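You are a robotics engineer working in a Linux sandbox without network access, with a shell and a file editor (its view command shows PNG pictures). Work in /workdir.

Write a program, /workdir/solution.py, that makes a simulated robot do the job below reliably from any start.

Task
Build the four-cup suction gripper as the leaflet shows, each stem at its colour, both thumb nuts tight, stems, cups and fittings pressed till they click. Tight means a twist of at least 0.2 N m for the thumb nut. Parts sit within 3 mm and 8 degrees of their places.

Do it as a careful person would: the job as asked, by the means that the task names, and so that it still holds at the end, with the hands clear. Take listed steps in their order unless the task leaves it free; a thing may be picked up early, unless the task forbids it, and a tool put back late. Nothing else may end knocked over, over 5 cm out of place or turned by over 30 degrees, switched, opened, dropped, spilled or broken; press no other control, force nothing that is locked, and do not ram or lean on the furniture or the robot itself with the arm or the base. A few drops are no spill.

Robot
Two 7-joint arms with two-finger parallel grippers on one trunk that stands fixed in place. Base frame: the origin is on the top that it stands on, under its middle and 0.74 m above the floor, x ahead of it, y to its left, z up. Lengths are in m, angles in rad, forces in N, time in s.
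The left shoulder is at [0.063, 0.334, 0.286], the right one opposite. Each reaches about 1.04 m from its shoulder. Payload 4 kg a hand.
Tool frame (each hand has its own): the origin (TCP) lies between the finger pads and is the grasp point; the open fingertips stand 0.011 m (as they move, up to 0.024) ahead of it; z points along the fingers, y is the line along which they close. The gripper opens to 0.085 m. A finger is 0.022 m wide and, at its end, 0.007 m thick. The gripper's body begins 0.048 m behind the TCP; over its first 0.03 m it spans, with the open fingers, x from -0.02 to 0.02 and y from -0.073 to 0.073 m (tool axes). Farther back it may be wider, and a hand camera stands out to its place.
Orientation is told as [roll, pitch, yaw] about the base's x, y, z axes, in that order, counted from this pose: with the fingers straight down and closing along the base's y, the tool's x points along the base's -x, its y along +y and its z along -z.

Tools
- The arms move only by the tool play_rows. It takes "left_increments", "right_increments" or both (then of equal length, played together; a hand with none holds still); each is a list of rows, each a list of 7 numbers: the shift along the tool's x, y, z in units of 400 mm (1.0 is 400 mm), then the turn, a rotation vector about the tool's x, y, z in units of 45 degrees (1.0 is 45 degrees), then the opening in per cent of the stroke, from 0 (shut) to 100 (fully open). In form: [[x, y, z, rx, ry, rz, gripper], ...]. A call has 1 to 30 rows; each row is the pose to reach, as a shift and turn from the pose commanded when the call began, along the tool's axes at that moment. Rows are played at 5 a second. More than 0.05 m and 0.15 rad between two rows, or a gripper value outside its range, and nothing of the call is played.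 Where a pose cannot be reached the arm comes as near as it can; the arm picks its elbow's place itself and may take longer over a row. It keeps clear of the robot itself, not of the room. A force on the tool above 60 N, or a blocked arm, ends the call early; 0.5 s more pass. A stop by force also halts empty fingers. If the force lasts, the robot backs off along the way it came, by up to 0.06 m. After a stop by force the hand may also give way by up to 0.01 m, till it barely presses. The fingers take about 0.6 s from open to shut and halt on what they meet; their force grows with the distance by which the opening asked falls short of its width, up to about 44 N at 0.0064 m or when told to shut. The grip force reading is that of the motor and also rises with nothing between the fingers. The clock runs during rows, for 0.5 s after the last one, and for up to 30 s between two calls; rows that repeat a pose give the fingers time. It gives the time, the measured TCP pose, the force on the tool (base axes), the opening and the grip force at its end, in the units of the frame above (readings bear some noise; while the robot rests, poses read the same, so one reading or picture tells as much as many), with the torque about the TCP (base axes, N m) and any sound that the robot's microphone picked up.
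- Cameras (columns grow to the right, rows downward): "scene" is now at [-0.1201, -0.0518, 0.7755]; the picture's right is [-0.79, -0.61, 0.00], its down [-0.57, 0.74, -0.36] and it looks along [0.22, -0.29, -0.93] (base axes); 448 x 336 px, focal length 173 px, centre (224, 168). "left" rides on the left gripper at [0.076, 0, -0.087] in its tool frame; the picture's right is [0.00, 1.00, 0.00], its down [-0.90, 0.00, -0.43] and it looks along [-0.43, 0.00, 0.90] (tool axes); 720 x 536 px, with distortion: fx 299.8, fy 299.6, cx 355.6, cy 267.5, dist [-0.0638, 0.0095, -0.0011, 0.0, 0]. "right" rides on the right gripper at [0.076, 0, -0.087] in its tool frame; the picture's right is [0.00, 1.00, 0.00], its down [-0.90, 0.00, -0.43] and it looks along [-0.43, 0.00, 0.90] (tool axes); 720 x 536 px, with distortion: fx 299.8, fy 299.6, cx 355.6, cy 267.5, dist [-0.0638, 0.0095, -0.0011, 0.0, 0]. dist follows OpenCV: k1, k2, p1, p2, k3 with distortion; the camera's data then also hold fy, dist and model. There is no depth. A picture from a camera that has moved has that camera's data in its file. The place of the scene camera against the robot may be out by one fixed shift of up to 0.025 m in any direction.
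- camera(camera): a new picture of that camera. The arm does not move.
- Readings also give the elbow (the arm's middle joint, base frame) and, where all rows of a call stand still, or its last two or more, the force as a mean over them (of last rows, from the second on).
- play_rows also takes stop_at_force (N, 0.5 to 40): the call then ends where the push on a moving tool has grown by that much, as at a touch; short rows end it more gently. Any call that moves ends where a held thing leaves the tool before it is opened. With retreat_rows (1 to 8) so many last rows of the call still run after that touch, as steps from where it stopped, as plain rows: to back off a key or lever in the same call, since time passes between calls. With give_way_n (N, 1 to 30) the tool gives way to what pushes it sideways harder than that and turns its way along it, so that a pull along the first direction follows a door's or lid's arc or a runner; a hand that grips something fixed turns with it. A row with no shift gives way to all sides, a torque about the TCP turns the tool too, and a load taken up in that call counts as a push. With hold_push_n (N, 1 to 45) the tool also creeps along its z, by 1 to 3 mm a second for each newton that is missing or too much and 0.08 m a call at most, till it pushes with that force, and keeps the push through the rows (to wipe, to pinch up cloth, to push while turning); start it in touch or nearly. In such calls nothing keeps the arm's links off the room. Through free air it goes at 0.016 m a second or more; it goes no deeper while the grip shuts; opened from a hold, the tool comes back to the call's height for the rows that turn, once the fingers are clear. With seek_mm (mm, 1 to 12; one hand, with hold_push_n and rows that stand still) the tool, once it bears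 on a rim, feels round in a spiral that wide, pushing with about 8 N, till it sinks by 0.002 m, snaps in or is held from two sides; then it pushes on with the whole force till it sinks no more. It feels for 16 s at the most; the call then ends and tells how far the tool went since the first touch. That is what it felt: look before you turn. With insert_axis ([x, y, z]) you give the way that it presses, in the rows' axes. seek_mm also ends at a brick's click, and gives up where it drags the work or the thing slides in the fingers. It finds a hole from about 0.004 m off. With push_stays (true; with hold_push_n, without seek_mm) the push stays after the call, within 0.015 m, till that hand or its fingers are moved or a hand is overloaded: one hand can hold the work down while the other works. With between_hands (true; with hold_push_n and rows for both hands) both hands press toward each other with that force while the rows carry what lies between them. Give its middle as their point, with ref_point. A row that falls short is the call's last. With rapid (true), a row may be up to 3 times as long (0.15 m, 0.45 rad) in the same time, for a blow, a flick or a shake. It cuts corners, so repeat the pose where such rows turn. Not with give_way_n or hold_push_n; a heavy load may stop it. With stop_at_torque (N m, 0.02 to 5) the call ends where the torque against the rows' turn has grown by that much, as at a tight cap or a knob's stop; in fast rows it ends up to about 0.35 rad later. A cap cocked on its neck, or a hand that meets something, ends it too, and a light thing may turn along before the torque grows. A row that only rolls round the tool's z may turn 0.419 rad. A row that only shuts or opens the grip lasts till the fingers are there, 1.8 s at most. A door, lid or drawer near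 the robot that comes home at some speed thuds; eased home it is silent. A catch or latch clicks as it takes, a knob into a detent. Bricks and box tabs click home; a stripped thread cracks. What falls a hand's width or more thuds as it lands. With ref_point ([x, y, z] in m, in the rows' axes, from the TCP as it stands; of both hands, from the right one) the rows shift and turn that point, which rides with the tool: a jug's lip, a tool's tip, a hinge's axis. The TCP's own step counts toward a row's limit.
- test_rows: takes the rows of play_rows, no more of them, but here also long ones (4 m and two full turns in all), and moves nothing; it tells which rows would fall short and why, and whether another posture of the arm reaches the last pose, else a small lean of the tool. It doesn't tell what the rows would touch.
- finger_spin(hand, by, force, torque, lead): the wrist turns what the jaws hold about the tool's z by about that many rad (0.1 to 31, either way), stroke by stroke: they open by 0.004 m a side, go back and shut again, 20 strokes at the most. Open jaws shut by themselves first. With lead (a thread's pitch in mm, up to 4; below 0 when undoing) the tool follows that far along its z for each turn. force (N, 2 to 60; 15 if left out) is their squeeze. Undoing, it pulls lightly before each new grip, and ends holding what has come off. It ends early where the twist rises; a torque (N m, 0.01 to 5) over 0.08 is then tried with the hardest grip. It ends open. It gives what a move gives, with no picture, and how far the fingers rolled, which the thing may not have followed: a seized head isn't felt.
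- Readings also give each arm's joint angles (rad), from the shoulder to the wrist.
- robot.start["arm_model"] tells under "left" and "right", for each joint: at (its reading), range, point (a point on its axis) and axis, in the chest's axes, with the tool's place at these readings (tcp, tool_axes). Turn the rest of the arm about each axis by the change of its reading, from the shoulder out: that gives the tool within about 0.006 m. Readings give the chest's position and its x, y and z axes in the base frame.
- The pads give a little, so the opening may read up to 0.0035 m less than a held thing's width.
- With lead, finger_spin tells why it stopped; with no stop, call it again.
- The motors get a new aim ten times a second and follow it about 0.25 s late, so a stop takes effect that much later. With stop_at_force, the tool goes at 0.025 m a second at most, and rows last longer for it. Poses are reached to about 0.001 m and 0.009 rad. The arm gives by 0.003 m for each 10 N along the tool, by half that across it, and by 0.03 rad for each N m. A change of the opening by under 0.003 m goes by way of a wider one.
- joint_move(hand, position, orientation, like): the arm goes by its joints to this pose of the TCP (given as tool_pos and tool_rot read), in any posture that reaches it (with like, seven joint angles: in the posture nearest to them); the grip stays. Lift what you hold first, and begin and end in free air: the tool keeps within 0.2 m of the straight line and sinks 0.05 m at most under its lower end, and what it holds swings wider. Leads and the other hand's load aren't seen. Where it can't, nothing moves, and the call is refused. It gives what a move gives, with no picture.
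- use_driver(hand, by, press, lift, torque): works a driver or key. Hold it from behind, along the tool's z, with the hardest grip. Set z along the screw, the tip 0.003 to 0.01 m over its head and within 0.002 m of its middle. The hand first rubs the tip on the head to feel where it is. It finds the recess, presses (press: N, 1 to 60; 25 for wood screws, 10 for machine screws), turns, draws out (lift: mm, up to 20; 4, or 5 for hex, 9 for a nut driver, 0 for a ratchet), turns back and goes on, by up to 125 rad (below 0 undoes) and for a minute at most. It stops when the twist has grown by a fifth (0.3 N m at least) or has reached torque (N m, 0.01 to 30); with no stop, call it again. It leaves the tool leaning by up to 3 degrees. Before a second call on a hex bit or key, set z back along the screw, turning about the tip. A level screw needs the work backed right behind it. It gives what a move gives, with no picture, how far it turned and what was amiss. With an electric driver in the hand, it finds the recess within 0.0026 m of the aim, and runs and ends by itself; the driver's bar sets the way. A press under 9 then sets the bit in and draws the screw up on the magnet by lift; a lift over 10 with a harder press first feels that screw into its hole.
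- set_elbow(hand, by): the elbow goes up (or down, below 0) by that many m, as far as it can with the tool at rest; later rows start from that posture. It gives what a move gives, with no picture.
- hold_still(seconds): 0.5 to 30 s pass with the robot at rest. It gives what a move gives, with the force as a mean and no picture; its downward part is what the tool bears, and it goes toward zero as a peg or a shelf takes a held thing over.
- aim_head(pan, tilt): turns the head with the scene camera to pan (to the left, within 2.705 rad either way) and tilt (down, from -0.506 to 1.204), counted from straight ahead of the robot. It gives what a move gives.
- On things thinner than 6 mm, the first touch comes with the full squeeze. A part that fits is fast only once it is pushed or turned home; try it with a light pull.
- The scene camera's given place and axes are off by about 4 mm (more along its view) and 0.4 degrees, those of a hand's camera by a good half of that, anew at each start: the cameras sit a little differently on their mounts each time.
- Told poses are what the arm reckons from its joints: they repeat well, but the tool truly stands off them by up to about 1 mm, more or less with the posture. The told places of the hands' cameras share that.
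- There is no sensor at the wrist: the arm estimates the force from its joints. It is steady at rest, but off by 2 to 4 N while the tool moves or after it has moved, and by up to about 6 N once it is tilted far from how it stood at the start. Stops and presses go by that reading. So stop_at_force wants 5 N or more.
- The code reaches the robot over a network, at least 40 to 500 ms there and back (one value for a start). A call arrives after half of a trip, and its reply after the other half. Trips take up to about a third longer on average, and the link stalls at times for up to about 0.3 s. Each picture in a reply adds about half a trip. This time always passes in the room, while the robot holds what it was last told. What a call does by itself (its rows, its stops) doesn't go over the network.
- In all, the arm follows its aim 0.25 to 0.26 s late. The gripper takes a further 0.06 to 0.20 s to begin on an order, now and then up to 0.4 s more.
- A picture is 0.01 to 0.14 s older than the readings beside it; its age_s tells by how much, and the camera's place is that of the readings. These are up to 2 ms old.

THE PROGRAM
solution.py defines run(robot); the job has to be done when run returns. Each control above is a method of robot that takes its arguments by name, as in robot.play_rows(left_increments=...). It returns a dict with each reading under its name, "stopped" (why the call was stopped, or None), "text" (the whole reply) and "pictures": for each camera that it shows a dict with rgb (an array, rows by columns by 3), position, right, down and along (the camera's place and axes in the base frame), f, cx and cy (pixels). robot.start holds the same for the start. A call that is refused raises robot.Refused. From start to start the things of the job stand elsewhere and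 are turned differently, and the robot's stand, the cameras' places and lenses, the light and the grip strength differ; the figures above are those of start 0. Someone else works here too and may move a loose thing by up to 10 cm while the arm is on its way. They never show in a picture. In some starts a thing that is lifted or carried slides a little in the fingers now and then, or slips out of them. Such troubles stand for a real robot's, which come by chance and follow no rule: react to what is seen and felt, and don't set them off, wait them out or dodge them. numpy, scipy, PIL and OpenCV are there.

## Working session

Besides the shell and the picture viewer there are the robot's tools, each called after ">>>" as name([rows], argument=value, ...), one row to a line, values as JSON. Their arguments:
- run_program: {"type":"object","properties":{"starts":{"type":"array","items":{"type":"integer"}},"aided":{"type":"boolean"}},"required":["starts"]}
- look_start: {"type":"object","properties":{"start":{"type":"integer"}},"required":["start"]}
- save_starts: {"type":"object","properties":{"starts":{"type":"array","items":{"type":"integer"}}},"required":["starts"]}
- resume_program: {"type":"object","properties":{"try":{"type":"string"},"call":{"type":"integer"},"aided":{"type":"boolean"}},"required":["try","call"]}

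Start 0 reads:
clock: 0.0
left_tool_pos: [0.5427, -0.0243, 0.3278]
left_tool_rot: [0.001, 0.002, 0.001]
left_ft_force: [0.0, 0.0, 0.0]
left_torque: [0.0, 0.0, 0.0]
left_opening: 0.0851
left_grip_force: 0.1
left_joint angles: [0.62, 0.756, -0.035, 0.672, 0.024, 1.716, 2.498]
left_elbow: [0.2979, 0.1669, 0.592]
right_tool_pos: [0.3625, -0.5112, 0.3398]
right_tool_rot: [-0.002, 0.001, 0.007]
right_ft_force: [0.0, 0.0, 0.0]
right_torque: [0.0, 0.0, 0.0]
right_opening: 0.0851
right_grip_force: 0.1
right_joint angles: [-0.065, 0.101, 0.536, 1.658, -0.049, 1.396, -2.527]
right_elbow: [0.1049, -0.339, 0.7042]
chest position: [0.0, 0.0001, 0.2858]
chest axes: [[1.0, 0.0, 0.0], [0.0, 1.0, 0.0], [0.0, 0.0, 1.0]]
head pan, tilt: [-0.915, 1.201]
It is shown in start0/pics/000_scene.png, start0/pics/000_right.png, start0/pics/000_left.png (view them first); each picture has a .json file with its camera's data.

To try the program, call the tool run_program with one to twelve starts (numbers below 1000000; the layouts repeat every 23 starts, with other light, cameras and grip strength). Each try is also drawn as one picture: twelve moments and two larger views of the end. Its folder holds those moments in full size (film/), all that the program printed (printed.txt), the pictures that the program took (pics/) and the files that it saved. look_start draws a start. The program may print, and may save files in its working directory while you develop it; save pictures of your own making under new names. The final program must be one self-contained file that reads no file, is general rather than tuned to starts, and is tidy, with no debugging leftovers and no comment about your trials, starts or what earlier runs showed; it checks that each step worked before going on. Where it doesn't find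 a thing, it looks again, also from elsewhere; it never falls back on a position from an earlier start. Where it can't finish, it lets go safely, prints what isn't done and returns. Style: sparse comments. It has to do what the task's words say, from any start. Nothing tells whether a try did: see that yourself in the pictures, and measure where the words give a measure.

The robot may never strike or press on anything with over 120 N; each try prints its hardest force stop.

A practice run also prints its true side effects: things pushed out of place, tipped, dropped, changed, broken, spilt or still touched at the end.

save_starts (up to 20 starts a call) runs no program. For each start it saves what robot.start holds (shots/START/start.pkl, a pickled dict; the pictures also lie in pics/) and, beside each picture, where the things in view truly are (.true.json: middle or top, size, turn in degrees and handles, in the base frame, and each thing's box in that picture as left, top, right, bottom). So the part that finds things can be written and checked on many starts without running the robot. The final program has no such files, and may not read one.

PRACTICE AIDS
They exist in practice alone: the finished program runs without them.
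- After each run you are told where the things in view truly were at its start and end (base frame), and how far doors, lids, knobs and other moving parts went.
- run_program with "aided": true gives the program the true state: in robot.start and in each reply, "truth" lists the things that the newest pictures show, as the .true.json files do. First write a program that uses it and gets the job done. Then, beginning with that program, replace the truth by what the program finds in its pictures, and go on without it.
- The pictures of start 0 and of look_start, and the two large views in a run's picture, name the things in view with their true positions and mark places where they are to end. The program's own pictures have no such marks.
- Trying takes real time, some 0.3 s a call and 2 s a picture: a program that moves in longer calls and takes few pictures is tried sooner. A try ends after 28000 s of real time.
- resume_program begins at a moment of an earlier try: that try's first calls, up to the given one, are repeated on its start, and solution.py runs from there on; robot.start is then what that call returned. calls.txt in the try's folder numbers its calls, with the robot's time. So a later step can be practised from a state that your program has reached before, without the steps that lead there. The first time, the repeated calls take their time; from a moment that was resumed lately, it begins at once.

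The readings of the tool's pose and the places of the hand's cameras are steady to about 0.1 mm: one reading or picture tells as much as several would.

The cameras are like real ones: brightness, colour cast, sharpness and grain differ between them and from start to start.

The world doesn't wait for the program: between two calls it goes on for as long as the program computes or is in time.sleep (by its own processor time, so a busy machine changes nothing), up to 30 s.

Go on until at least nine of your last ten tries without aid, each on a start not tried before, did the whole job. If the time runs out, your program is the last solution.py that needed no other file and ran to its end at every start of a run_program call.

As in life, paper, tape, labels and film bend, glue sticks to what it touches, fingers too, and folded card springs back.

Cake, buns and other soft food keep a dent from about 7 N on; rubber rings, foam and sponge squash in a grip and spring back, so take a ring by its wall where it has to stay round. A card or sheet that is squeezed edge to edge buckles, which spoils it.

```bash
cd /workdir; ls -laR . | head -60; for f in start0/pics/*.json; do echo $f; cat $f; echo; done; nproc; free -g; python3 -c "import cv2, numpy, scipy; print(cv2.__version__, numpy.__version__, scipy.__version__)"; pip list 2>/dev/null
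```

```text
.:
total 16
drwxr-xr-x  4 agent agent 4096 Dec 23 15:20 .
drwxr-xr-x 22 root  root  4096 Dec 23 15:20 ..
drwxr-xr-x  2 agent agent 4096 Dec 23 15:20 pics
drwxr-xr-x  3 agent agent 4096 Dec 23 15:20 start0

./pics:
total 8
drwxr-xr-x 2 agent agent 4096 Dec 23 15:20 .
drwxr-xr-x 4 agent agent 4096 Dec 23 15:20 ..

./start0:
total 12
drwxr-xr-x 3 agent agent 4096 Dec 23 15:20 .
drwxr-xr-x 4 agent agent 4096 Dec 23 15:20 ..
drwxr-xr-x 2 agent agent 4096 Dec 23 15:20 pics

./start0/pics:
total 1096
drwxr-xr-x 2 agent agent   4096 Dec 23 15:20 .
drwxr-xr-x 3 agent agent   4096 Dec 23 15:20 ..
-rw-r--r-- 1 agent agent    271 Jan  1  1970 000_left.json
-rw-r--r-- 1 agent agent 415542 Jan  1  1970 000_left.png
-rw-r--r-- 1 agent agent    269 Jan  1  1970 000_right.json
-rw-r--r-- 1 agent agent 479164 Jan  1  1970 000_right.png
-rw-r--r-- 1 agent agent    199 Jan  1  1970 000_scene.json
-rw-r--r-- 1 agent agent 201847 Jan  1  1970 000_scene.png
start0/pics/000_left.json
{"position": [0.4668, -0.0243, 0.4149], "right": [-0.0022, 1.0, 0.003], "down": [0.9026, 0.0007, 0.4304], "along": [0.4304, 0.0036, -0.9026], "f": 299.8, "cx": 355.6, "cy": 267.5, "fy": 299.6, "dist": [-0.0638, 0.0095, -0.0011, 0.0, 0], "model": "radial", "age_s": 0.042}
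start0/pics/000_right.json
{"position": [0.2863, -0.5121, 0.4271], "right": [-0.0074, 1.0, -0.0011], "down": [0.9028, 0.0071, 0.43], "along": [0.43, 0.0023, -0.9028], "f": 299.8, "cx": 355.6, "cy": 267.5, "fy": 299.6, "dist": [-0.0638, 0.0095, -0.0011, 0.0, 0], "model": "radial", "age_s": 0.023}
start0/pics/000_scene.json
{"position": [-0.1201, -0.0518, 0.7755], "right": [-0.7919, -0.6106, 0.0], "down": [-0.5691, 0.7381, -0.3624], "along": [0.2213, -0.287, -0.932], "f": 172.7, "cx": 224.0, "cy": 168.0, "age_s": 0.029}
2
               total        used        free      shared  buff/cache   available
Mem:               3           0           3           0           0           3
Swap:              0           0           0
4.12.0 2.3.5 1.16.1
```

View /workdir/start0/pics/000_scene.png

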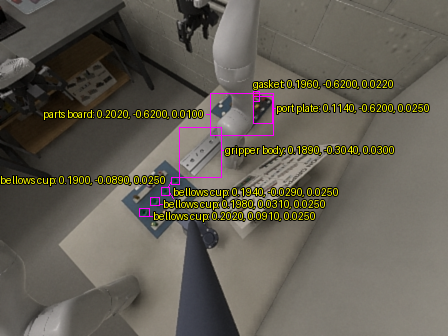

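View /workdir/start0/pics/000_right.png

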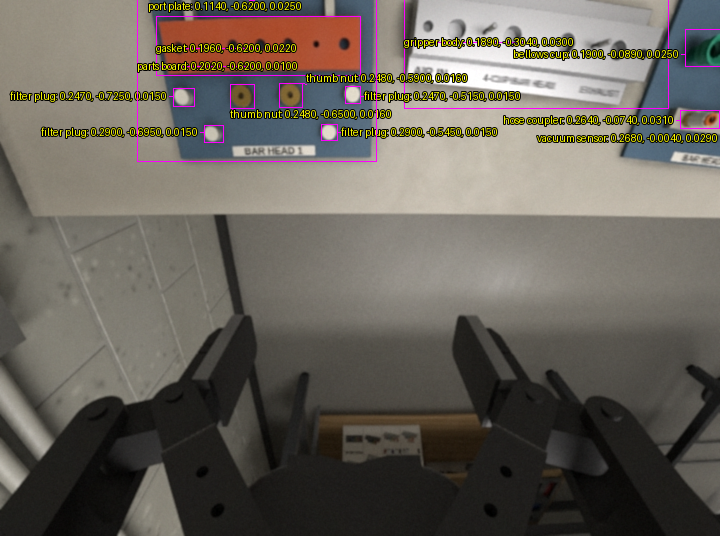

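View /workdir/start0/pics/000_left.png

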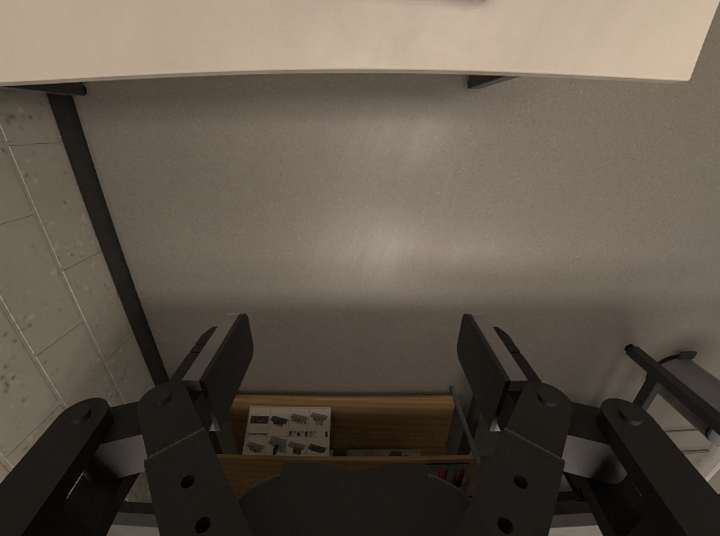

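>>> save_starts(starts=[0,1,2,3,4,5,6,7,8,9,10,11])

```text
shots/0: start.pkl, pics/000_scene.true.json, pics/000_right.true.json, pics/000_left.true.json
shots/1: start.pkl, pics/000_scene.true.json, pics/000_right.true.json, pics/000_left.true.json
shots/2: start.pkl, pics/000_scene.true.json, pics/000_right.true.json, pics/000_left.true.json
shots/3: start.pkl, pics/000_scene.true.json, pics/000_right.true.json, pics/000_left.true.json
shots/4: start.pkl, pics/000_scene.true.json, pics/000_right.true.json, pics/000_left.true.json
shots/5: start.pkl, pics/000_scene.true.json, pics/000_right.true.json, pics/000_left.true.json
shots/6: start.pkl, pics/000_scene.true.json, pics/000_right.true.json, pics/000_left.true.json
shots/7: start.pkl, pics/000_scene.true.json, pics/000_right.true.json, pics/000_left.true.json
shots/8: start.pkl, pics/000_scene.true.json, pics/000_right.true.json, pics/000_left.true.json
shots/9: start.pkl, pics/000_scene.true.json, pics/000_right.true.json, pics/000_left.true.json
shots/10: start.pkl, pics/000_scene.true.json, pics/000_right.true.json, pics/000_left.true.json
shots/11: start.pkl, pics/000_scene.true.json, pics/000_right.true.json, pics/000_left.true.json
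```

>>> look_start(start=1)

```text
clock: 0.0
left_tool_pos: [0.3724, -0.0565, 0.2627]
left_tool_rot: [0.0, 0.0, 0.002]
left_ft_force: [0.0, 0.0, 0.0]
left_torque: [0.0, 0.0, 0.0]
left_opening: 0.0851
left_grip_force: 0.1
left_joint angles: [0.689, 0.506, -0.328, 1.36, 0.164, 1.302, 2.119]
left_elbow: [0.2199, 0.2062, 0.6551]
right_tool_pos: [0.2074, -0.7819, 0.2528]
right_tool_rot: [-0.001, 0.0, 0.0]
right_ft_force: [0.0, 0.0, 0.0]
right_torque: [0.0, 0.0, 0.0]
right_opening: 0.0851
right_grip_force: 0.0
right_joint angles: [-1.019, 0.447, 0.363, 1.482, -0.162, 1.243, -1.738]
right_elbow: [0.1511, -0.4891, 0.6641]
chest position: [-0.0, 0.0, 0.2858]
chest axes: [[1.0, 0.0, 0.0], [0.0, 1.0, 0.0], [0.0, 0.0, 1.0]]
pictures: runs/002_start1/pics/000_scene.png, runs/002_start1/pics/000_right.png, runs/002_start1/pics/000_left.png
```

```bash
cd /workdir; ls shots/0/pics; for f in shots/0/pics/*.true.json; do echo $f; cat $f; echo; done; python3 -c "
import pickle
d=pickle.load(open('shots/0/start.pkl','rb'))
for k,v in d.items():
    if k!='pictures': print(k, v)
"; pip list 2>/dev/null; python3 --version
```

```text
000_left.json
000_left.png
000_left.true.json
000_right.json
000_right.png
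000_right.true.json
000_scene.json
000_scene.png
000_scene.true.json
shots/0/pics/000_left.true.json
{"time_s": 0.0, "things": [{"name": "gripper body", "centre": [0.189, -0.304, 0.03], "size": [0.284, 0.104, 0.061], "yaw": 86.0, "tilt": 0, "foot_top_z": [0.0, 0.061]}, {"name": "filter plug", "centre": [0.247, -0.725, 0.015], "size": [0.018, 0.018, 0.014], "yaw": -90.0, "tilt": 0, "foot_top_z": [0.008, 0.022]}, {"name": "filter plug", "centre": [0.29, -0.695, 0.015], "size": [0.018, 0.018, 0.014], "yaw": -90.0, "tilt": 0, "foot_top_z": [0.008, 0.022]}, {"name": "filter plug", "centre": [0.29, -0.545, 0.015], "size": [0.018, 0.018, 0.014], "yaw": -90.0, "tilt": 0, "foot_top_z": [0.008, 0.022]}, {"name": "filter plug", "centre": [0.247, -0.515, 0.015], "size": [0.018, 0.018, 0.014], "yaw": -90.0, "tilt": 0, "foot_top_z": [0.008, 0.022]}, {"name": "gasket", "centre": [0.196, -0.62, 0.022], "size": [0.228, 0.052, 0.004], "yaw": 90.0, "tilt": 0, "foot_top_z": [0.02, 0.024]}, {"name": "port plate", "centre": [0.114, -0.62, 0.025], "size": [0.228, 0.052, 0.01], "yaw": 90.0, "tilt": 0, "foot_top_z": [0.02, 0.03]}, {"name": "thumb nut", "centre": [0.248, -0.65, 0.016], "size": [0.026, 0.024, 0.015], "yaw": -90.0, "tilt": 0, "foot_top_z": [0.008, 0.023]}, {"name": "thumb nut", "centre": [0.248, -0.59, 0.016], "size": [0.026, 0.024, 0.015], "yaw": -90.0, "tilt": 0, "foot_top_z": [0.008, 0.023]}, {"name": "hose coupler", "centre": [0.264, -0.074, 0.031], "size": [0.017, 0.018, 0.04], "yaw": 86.0, "tilt": 0, "foot_top_z": [0.011, 0.051]}, {"name": "vacuum sensor", "centre": [0.268, -0.004, 0.029], "size": [0.021, 0.021, 0.035], "yaw": 86.0, "tilt": 0, "foot_top_z": [0.011, 0.046]}, {"name": "bellows cup", "centre": [0.19, -0.089, 0.025], "size": [0.034, 0.034, 0.034], "yaw": -94.0, "tilt":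 0, "foot_top_z": [0.008, 0.042]}, {"name": "bellows cup", "centre": [0.194, -0.029, 0.025], "size": [0.034, 0.034, 0.034], "yaw": -94.0, "tilt": 0, "foot_top_z": [0.008, 0.042]}, {"name": "bellows cup", "centre": [0.198, 0.031, 0.025], "size": [0.034, 0.034, 0.034], "yaw": -94.0, "tilt": 0, "foot_top_z": [0.008, 0.042]}, {"name": "bellows cup", "centre": [0.202, 0.091, 0.025], "size": [0.034, 0.034, 0.034], "yaw": -94.0, "tilt": 0, "foot_top_z": [0.008, 0.042]}, {"name": "parts board", "centre": [0.202, -0.62, 0.01], "size": [0.26, 0.24, 0.02], "yaw": 90.0, "tilt": 0, "foot_top_z": [0.0, 0.02]}]}
shots/0/pics/000_right.true.json
{"time_s": 0.0, "things": [{"name": "gripper body", "centre": [0.189, -0.304, 0.03], "size": [0.284, 0.104, 0.061], "yaw": 86.0, "tilt": 0, "foot_top_z": [0.0, 0.061], "box": [404, -23, 668, 108]}, {"name": "filter plug", "centre": [0.247, -0.725, 0.015], "size": [0.018, 0.018, 0.014], "yaw": -90.0, "tilt": 0, "foot_top_z": [0.008, 0.022], "box": [173, 88, 194, 106]}, {"name": "filter plug", "centre": [0.29, -0.695, 0.015], "size": [0.018, 0.018, 0.014], "yaw": -90.0, "tilt": 0, "foot_top_z": [0.008, 0.022], "box": [204, 125, 223, 142]}, {"name": "filter plug", "centre": [0.29, -0.545, 0.015], "size": [0.018, 0.018, 0.014], "yaw": -90.0, "tilt": 0, "foot_top_z": [0.008, 0.022], "box": [321, 124, 337, 140]}, {"name": "filter plug", "centre": [0.247, -0.515, 0.015], "size": [0.018, 0.018, 0.014], "yaw": -90.0, "tilt": 0, "foot_top_z": [0.008, 0.022], "box": [345, 86, 360, 103]}, {"name": "gasket", "centre": [0.196, -0.62, 0.022], "size": [0.228, 0.052, 0.004], "yaw": 90.0, "tilt": 0, "foot_top_z": [0.02, 0.024], "box": [156, 16, 360, 75]}, {"name": "port plate", "centre": [0.114, -0.62, 0.025], "size": [0.228, 0.052, 0.01], "yaw": 90.0, "tilt": 0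, "foot_top_z": [0.02, 0.03], "box": [148, -24, 361, -9]}, {"name": "thumb nut", "centre": [0.248, -0.65, 0.016], "size": [0.026, 0.024, 0.015], "yaw": -90.0, "tilt": 0, "foot_top_z": [0.008, 0.023], "box": [230, 84, 254, 108]}, {"name": "thumb nut", "centre": [0.248, -0.59, 0.016], "size": [0.026, 0.024, 0.015], "yaw": -90.0, "tilt": 0, "foot_top_z": [0.008, 0.023], "box": [279, 83, 302, 107]}, {"name": "hose coupler", "centre": [0.264, -0.074, 0.031], "size": [0.017, 0.018, 0.04], "yaw": 86.0, "tilt": 0, "foot_top_z": [0.011, 0.051], "box": [680, 110, 719, 128]}, {"name": "vacuum sensor", "centre": [0.268, -0.004, 0.029], "size": [0.021, 0.021, 0.035], "yaw": 86.0, "tilt": 0, "foot_top_z": [0.011, 0.046], "box": [725, 123, 728, 134]}, {"name": "bellows cup", "centre": [0.19, -0.089, 0.025], "size": [0.034, 0.034, 0.034], "yaw": -94.0, "tilt": 0, "foot_top_z": [0.008, 0.042], "box": [685, 29, 726, 66]}, {"name": "bellows cup", "centre": [0.194, -0.029, 0.025], "size": [0.034, 0.034, 0.034], "yaw": -94.0, "tilt": 0, "foot_top_z": [0.008, 0.042]}, {"name": "bellows cup", "centre": [0.198, 0.031, 0.025], "size": [0.034, 0.034, 0.034], "yaw": -94.0, "tilt": 0, "foot_top_z": [0.008, 0.042]}, {"name": "bellows cup", "centre": [0.202, 0.091, 0.025], "size": [0.034, 0.034, 0.034], "yaw": -94.0, "tilt": 0, "foot_top_z": [0.008, 0.042]}, {"name": "parts board", "centre": [0.202, -0.62, 0.01], "size": [0.26, 0.24, 0.02], "yaw": 90.0, "tilt": 0, "foot_top_z": [0.0, 0.02], "box": [137, -24, 376, 161]}]}
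shots/0/pics/000_scene.true.json
{"time_s": 0.0, "things": [{"name": "gripper body", "centre": [0.189, -0.304, 0.03], "size": [0.284, 0.104, 0.061], "yaw": 86.0, "tilt": 0, "foot_top_z": [0.0, 0.061], "box": [179, 127, 221, 177]}, {"name": "filter plug", "centre": [0.247, -0.725, 0.015], "size": [0.018, 0.018, 0.014], "yaw": -90.0, "tilt": 0, "foot_top_z": [0.008, 0.022]}, {"name": "filter plug", "centre": [0.29, -0.695, 0.015], "size": [0.018, 0.018, 0.014], "yaw": -90.0, "tilt": 0, "foot_top_z": [0.008, 0.022]}, {"name": "filter plug", "centre": [0.29, -0.545, 0.015], "size": [0.018, 0.018, 0.014], "yaw": -90.0, "tilt": 0, "foot_top_z": [0.008, 0.022]}, {"name": "filter plug", "centre": [0.247, -0.515, 0.015], "size": [0.018, 0.018, 0.014], "yaw": -90.0, "tilt": 0, "foot_top_z": [0.008, 0.022]}, {"name": "gasket", "centre": [0.196, -0.62, 0.022], "size": [0.228, 0.052, 0.004], "yaw": 90.0, "tilt": 0, "foot_top_z": [0.02, 0.024], "box": [253, 91, 259, 101]}, {"name": "port plate", "centre": [0.114, -0.62, 0.025], "size": [0.228, 0.052, 0.01], "yaw": 90.0, "tilt": 0, "foot_top_z": [0.02, 0.03], "box": [253, 96, 272, 123]}, {"name": "thumb nut", "centre": [0.248, -0.65, 0.016], "size": [0.026, 0.024, 0.015], "yaw": -90.0, "tilt": 0, "foot_top_z": [0.008, 0.023]}, {"name": "thumb nut", "centre": [0.248, -0.59, 0.016], "size": [0.026, 0.024, 0.015], "yaw": -90.0, "tilt": 0, "foot_top_z": [0.008, 0.023]}, {"name": "hose coupler", "centre": [0.264, -0.074, 0.031], "size": [0.017, 0.018, 0.04], "yaw": 86.0, "tilt": 0, "foot_top_z": [0.011, 0.051]}, {"name": "vacuum sensor", "centre": [0.268, -0.004, 0.029], "size": [0.021, 0.021, 0.035], "yaw": 86.0, "tilt": 0, "foot_top_z": [0.011, 0.046]}, {"name": "bellows cup", "centre": [0.19, -0.089, 0.025], "size": [0.034, 0.034, 0.034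], "yaw": -94.0, "tilt": 0, "foot_top_z": [0.008, 0.042], "box": [171, 177, 179, 184]}, {"name": "bellows cup", "centre": [0.194, -0.029, 0.025], "size": [0.034, 0.034, 0.034], "yaw": -94.0, "tilt": 0, "foot_top_z": [0.008, 0.042], "box": [161, 187, 169, 195]}, {"name": "bellows cup", "centre": [0.198, 0.031, 0.025], "size": [0.034, 0.034, 0.034], "yaw": -94.0, "tilt": 0, "foot_top_z": [0.008, 0.042], "box": [150, 197, 159, 205]}, {"name": "bellows cup", "centre": [0.202, 0.091, 0.025], "size": [0.034, 0.034, 0.034], "yaw": -94.0, "tilt": 0, "foot_top_z": [0.008, 0.042], "box": [139, 208, 149, 216]}, {"name": "parts board", "centre": [0.202, -0.62, 0.01], "size": [0.26, 0.24, 0.02], "yaw": 90.0, "tilt": 0, "foot_top_z": [0.0, 0.02], "box": [210, 93, 273, 135]}]}
stopped None
text clock: 0.0
left_tool_pos: [0.5427, -0.0243, 0.3278]
left_tool_rot: [0.001, 0.002, 0.001]
left_ft_force: [0.0, 0.0, 0.0]
left_torque: [0.0, 0.0, 0.0]
left_opening: 0.0851
left_grip_force: 0.1
left_joint angles: [0.62, 0.756, -0.035, 0.672, 0.024, 1.716, 2.498]
left_elbow: [0.2979, 0.1669, 0.592]
right_tool_pos: [0.3625, -0.5112, 0.3398]
right_tool_rot: [-0.002, 0.001, 0.007]
right_ft_force: [0.0, 0.0, 0.0]
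right_torque: [0.0, 0.0, 0.0]
right_opening: 0.0851
right_grip_force: 0.1
right_joint angles: [-0.065, 0.101, 0.536, 1.658, -0.049, 1.396, -2.527]
right_elbow: [0.1049, -0.339, 0.7042]
chest position: [0.0, 0.0001, 0.2858]
chest axes: [[1.0, 0.0, 0.0], [0.0, 1.0, 0.0], [0.0, 0.0, 1.0]]
head pan, tilt: [-0.915, 1.201]
clock 0.0
left_tool_pos [0.5427, -0.0243, 0.3278]
left_tool_rot [0.001, 0.002, 0.001]
left_ft_force [0.0, 0.0, 0.0]
left_torque [0.0, 0.0, 0.0]
left_opening 0.0851
left_grip_force 0.1
left_joint angles [0.62, 0.756, -0.035, 0.672, 0.024, 1.716, 2.498]
left_elbow [0.2979, 0.1669, 0.592]
right_tool_pos [0.3625, -0.5112, 0.3398]
right_tool_rot [-0.002, 0.001, 0.007]
right_ft_force [0.0, 0.0, 0.0]
right_torque [0.0, 0.0, 0.0]
right_opening 0.0851
right_grip_force 0.1
right_joint angles [-0.065, 0.101, 0.536, 1.658, -0.049, 1.396, -2.527]
right_elbow [0.1049, -0.339, 0.7042]
chest position [0.0, 0.0001, 0.2858]
chest axes [[1.0, 0.0, 0.0], [0.0, 1.0, 0.0], [0.0, 0.0, 1.0]]
head pan, tilt [-0.915, 1.201]
arm_model {'left': {'at': [0.61959, 0.75608, -0.03578, 0.6716, 0.02513, 1.71636, 2.49826], 'range': [[-3.05433, 3.05433], [-2.19911, 2.19911], [-3.05433, 3.05433], [0.03491, 2.53073], [-3.05433, 3.05433], [-2.04204, 2.04204], [-3.05433, 3.05433]], 'point': [[0.06, 0.33, -0.1283], [0.0631, 0.3344, 0.0], [0.1843, 0.2558, 0.1531], [0.298, 0.1669, 0.3063], [0.4594, 0.0382, 0.3363], [0.5432, -0.0247, 0.3514], [0.5429, -0.0246, 0.184]], 'axis': [[0.0, 0.0, -1.0], [0.5807, 0.8141, 0.0], [0.5585, -0.3984, 0.7276], [0.6015, 0.7985, -0.0245], [0.7926, -0.5927, 0.143], [0.5988, 0.8009, 0.0004], [-0.0015, 0.0016, -1.0]], 'slides': [False, False, False, False, False, False, False], 'tcp': [0.5427, -0.0244, 0.0419], 'tool_axes': [[-1.0, -0.0013, 0.0015], [-0.0013, 1.0, 0.0016],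 [-0.0015, 0.0016, -1.0]]}, 'right': {'at': [-0.06493, 0.1014, 0.53582, 1.65789, -0.04922, 1.39696, -2.52776], 'range': [[-3.05433, 3.05433], [-2.19911, 2.19911], [-3.05433, 3.05433], [0.03491, 2.53073], [-3.05433, 3.05433], [-2.04204, 2.04204], [-3.05433, 3.05433]], 'point': [[0.06, -0.33, -0.1283], [0.0597, -0.3354, 0.0], [0.0805, -0.3431, 0.2093], [0.1053, -0.3392, 0.4183], [0.2774, -0.4512, 0.3819], [0.3632, -0.5106, 0.3635], [0.3629, -0.5109, 0.1961]], 'axis': [[0.0, 0.0, 1.0], [0.0649, 0.9979, 0.0], [-0.1009, 0.0066, -0.9949], [0.5627, 0.8251, -0.0516], [-0.8086, 0.5623, 0.1732], [0.5704, 0.8213, -0.0032], [0.002, 0.0025, 1.0]], 'slides': [False, False, False, False, False, False, False], 'tcp': [0.3627, -0.5112, 0.054], 'tool_axes': [[-1.0, -0.0068, 0.002], [-0.0068, 1.0, -0.0025], [-0.002, -0.0025, -1.0]]}}
Python 3.13.15
```

View /workdir/runs/002_start1/pics/000_scene.png

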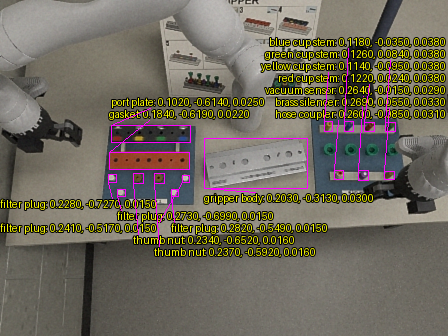

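View /workdir/runs/002_start1/pics/000_right.png

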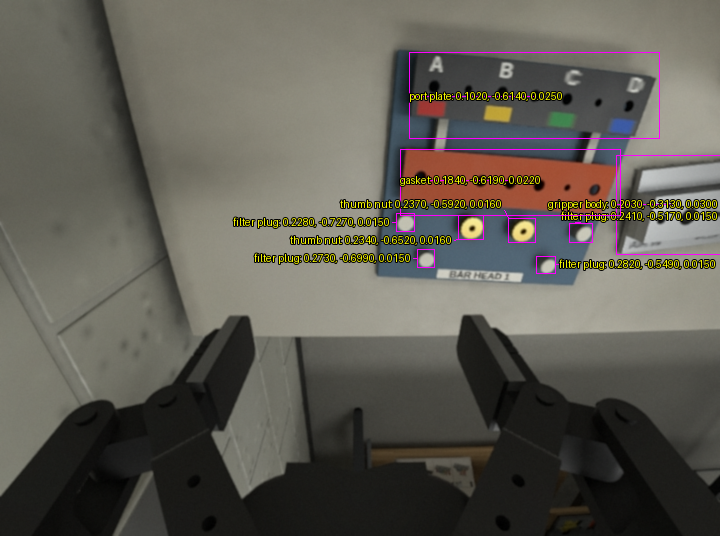

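View /workdir/runs/002_start1/pics/000_left.png

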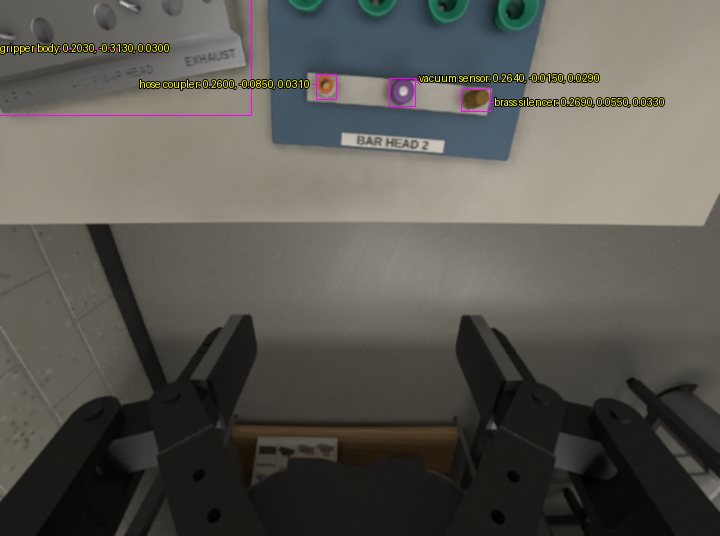

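>>> save_starts(starts=[12,13,14,15,16,17,18,19,20,21,22])

```text
shots/12: start.pkl, pics/000_scene.true.json, pics/000_right.true.json, pics/000_left.true.json
shots/13: start.pkl, pics/000_scene.true.json, pics/000_right.true.json, pics/000_left.true.json
shots/14: start.pkl, pics/000_scene.true.json, pics/000_right.true.json, pics/000_left.true.json
shots/15: start.pkl, pics/000_scene.true.json, pics/000_right.true.json, pics/000_left.true.json
shots/16: start.pkl, pics/000_scene.true.json, pics/000_right.true.json, pics/000_left.true.json
shots/17: start.pkl, pics/000_scene.true.json, pics/000_right.true.json, pics/000_left.true.json
shots/18: start.pkl, pics/000_scene.true.json, pics/000_right.true.json, pics/000_left.true.json
shots/19: start.pkl, pics/000_scene.true.json, pics/000_right.true.json, pics/000_left.true.json
shots/20: start.pkl, pics/000_scene.true.json, pics/000_right.true.json, pics/000_left.true.json
shots/21: start.pkl, pics/000_scene.true.json, pics/000_right.true.json, pics/000_left.true.json
shots/22: start.pkl, pics/000_scene.true.json, pics/000_right.true.json, pics/000_left.true.json
```

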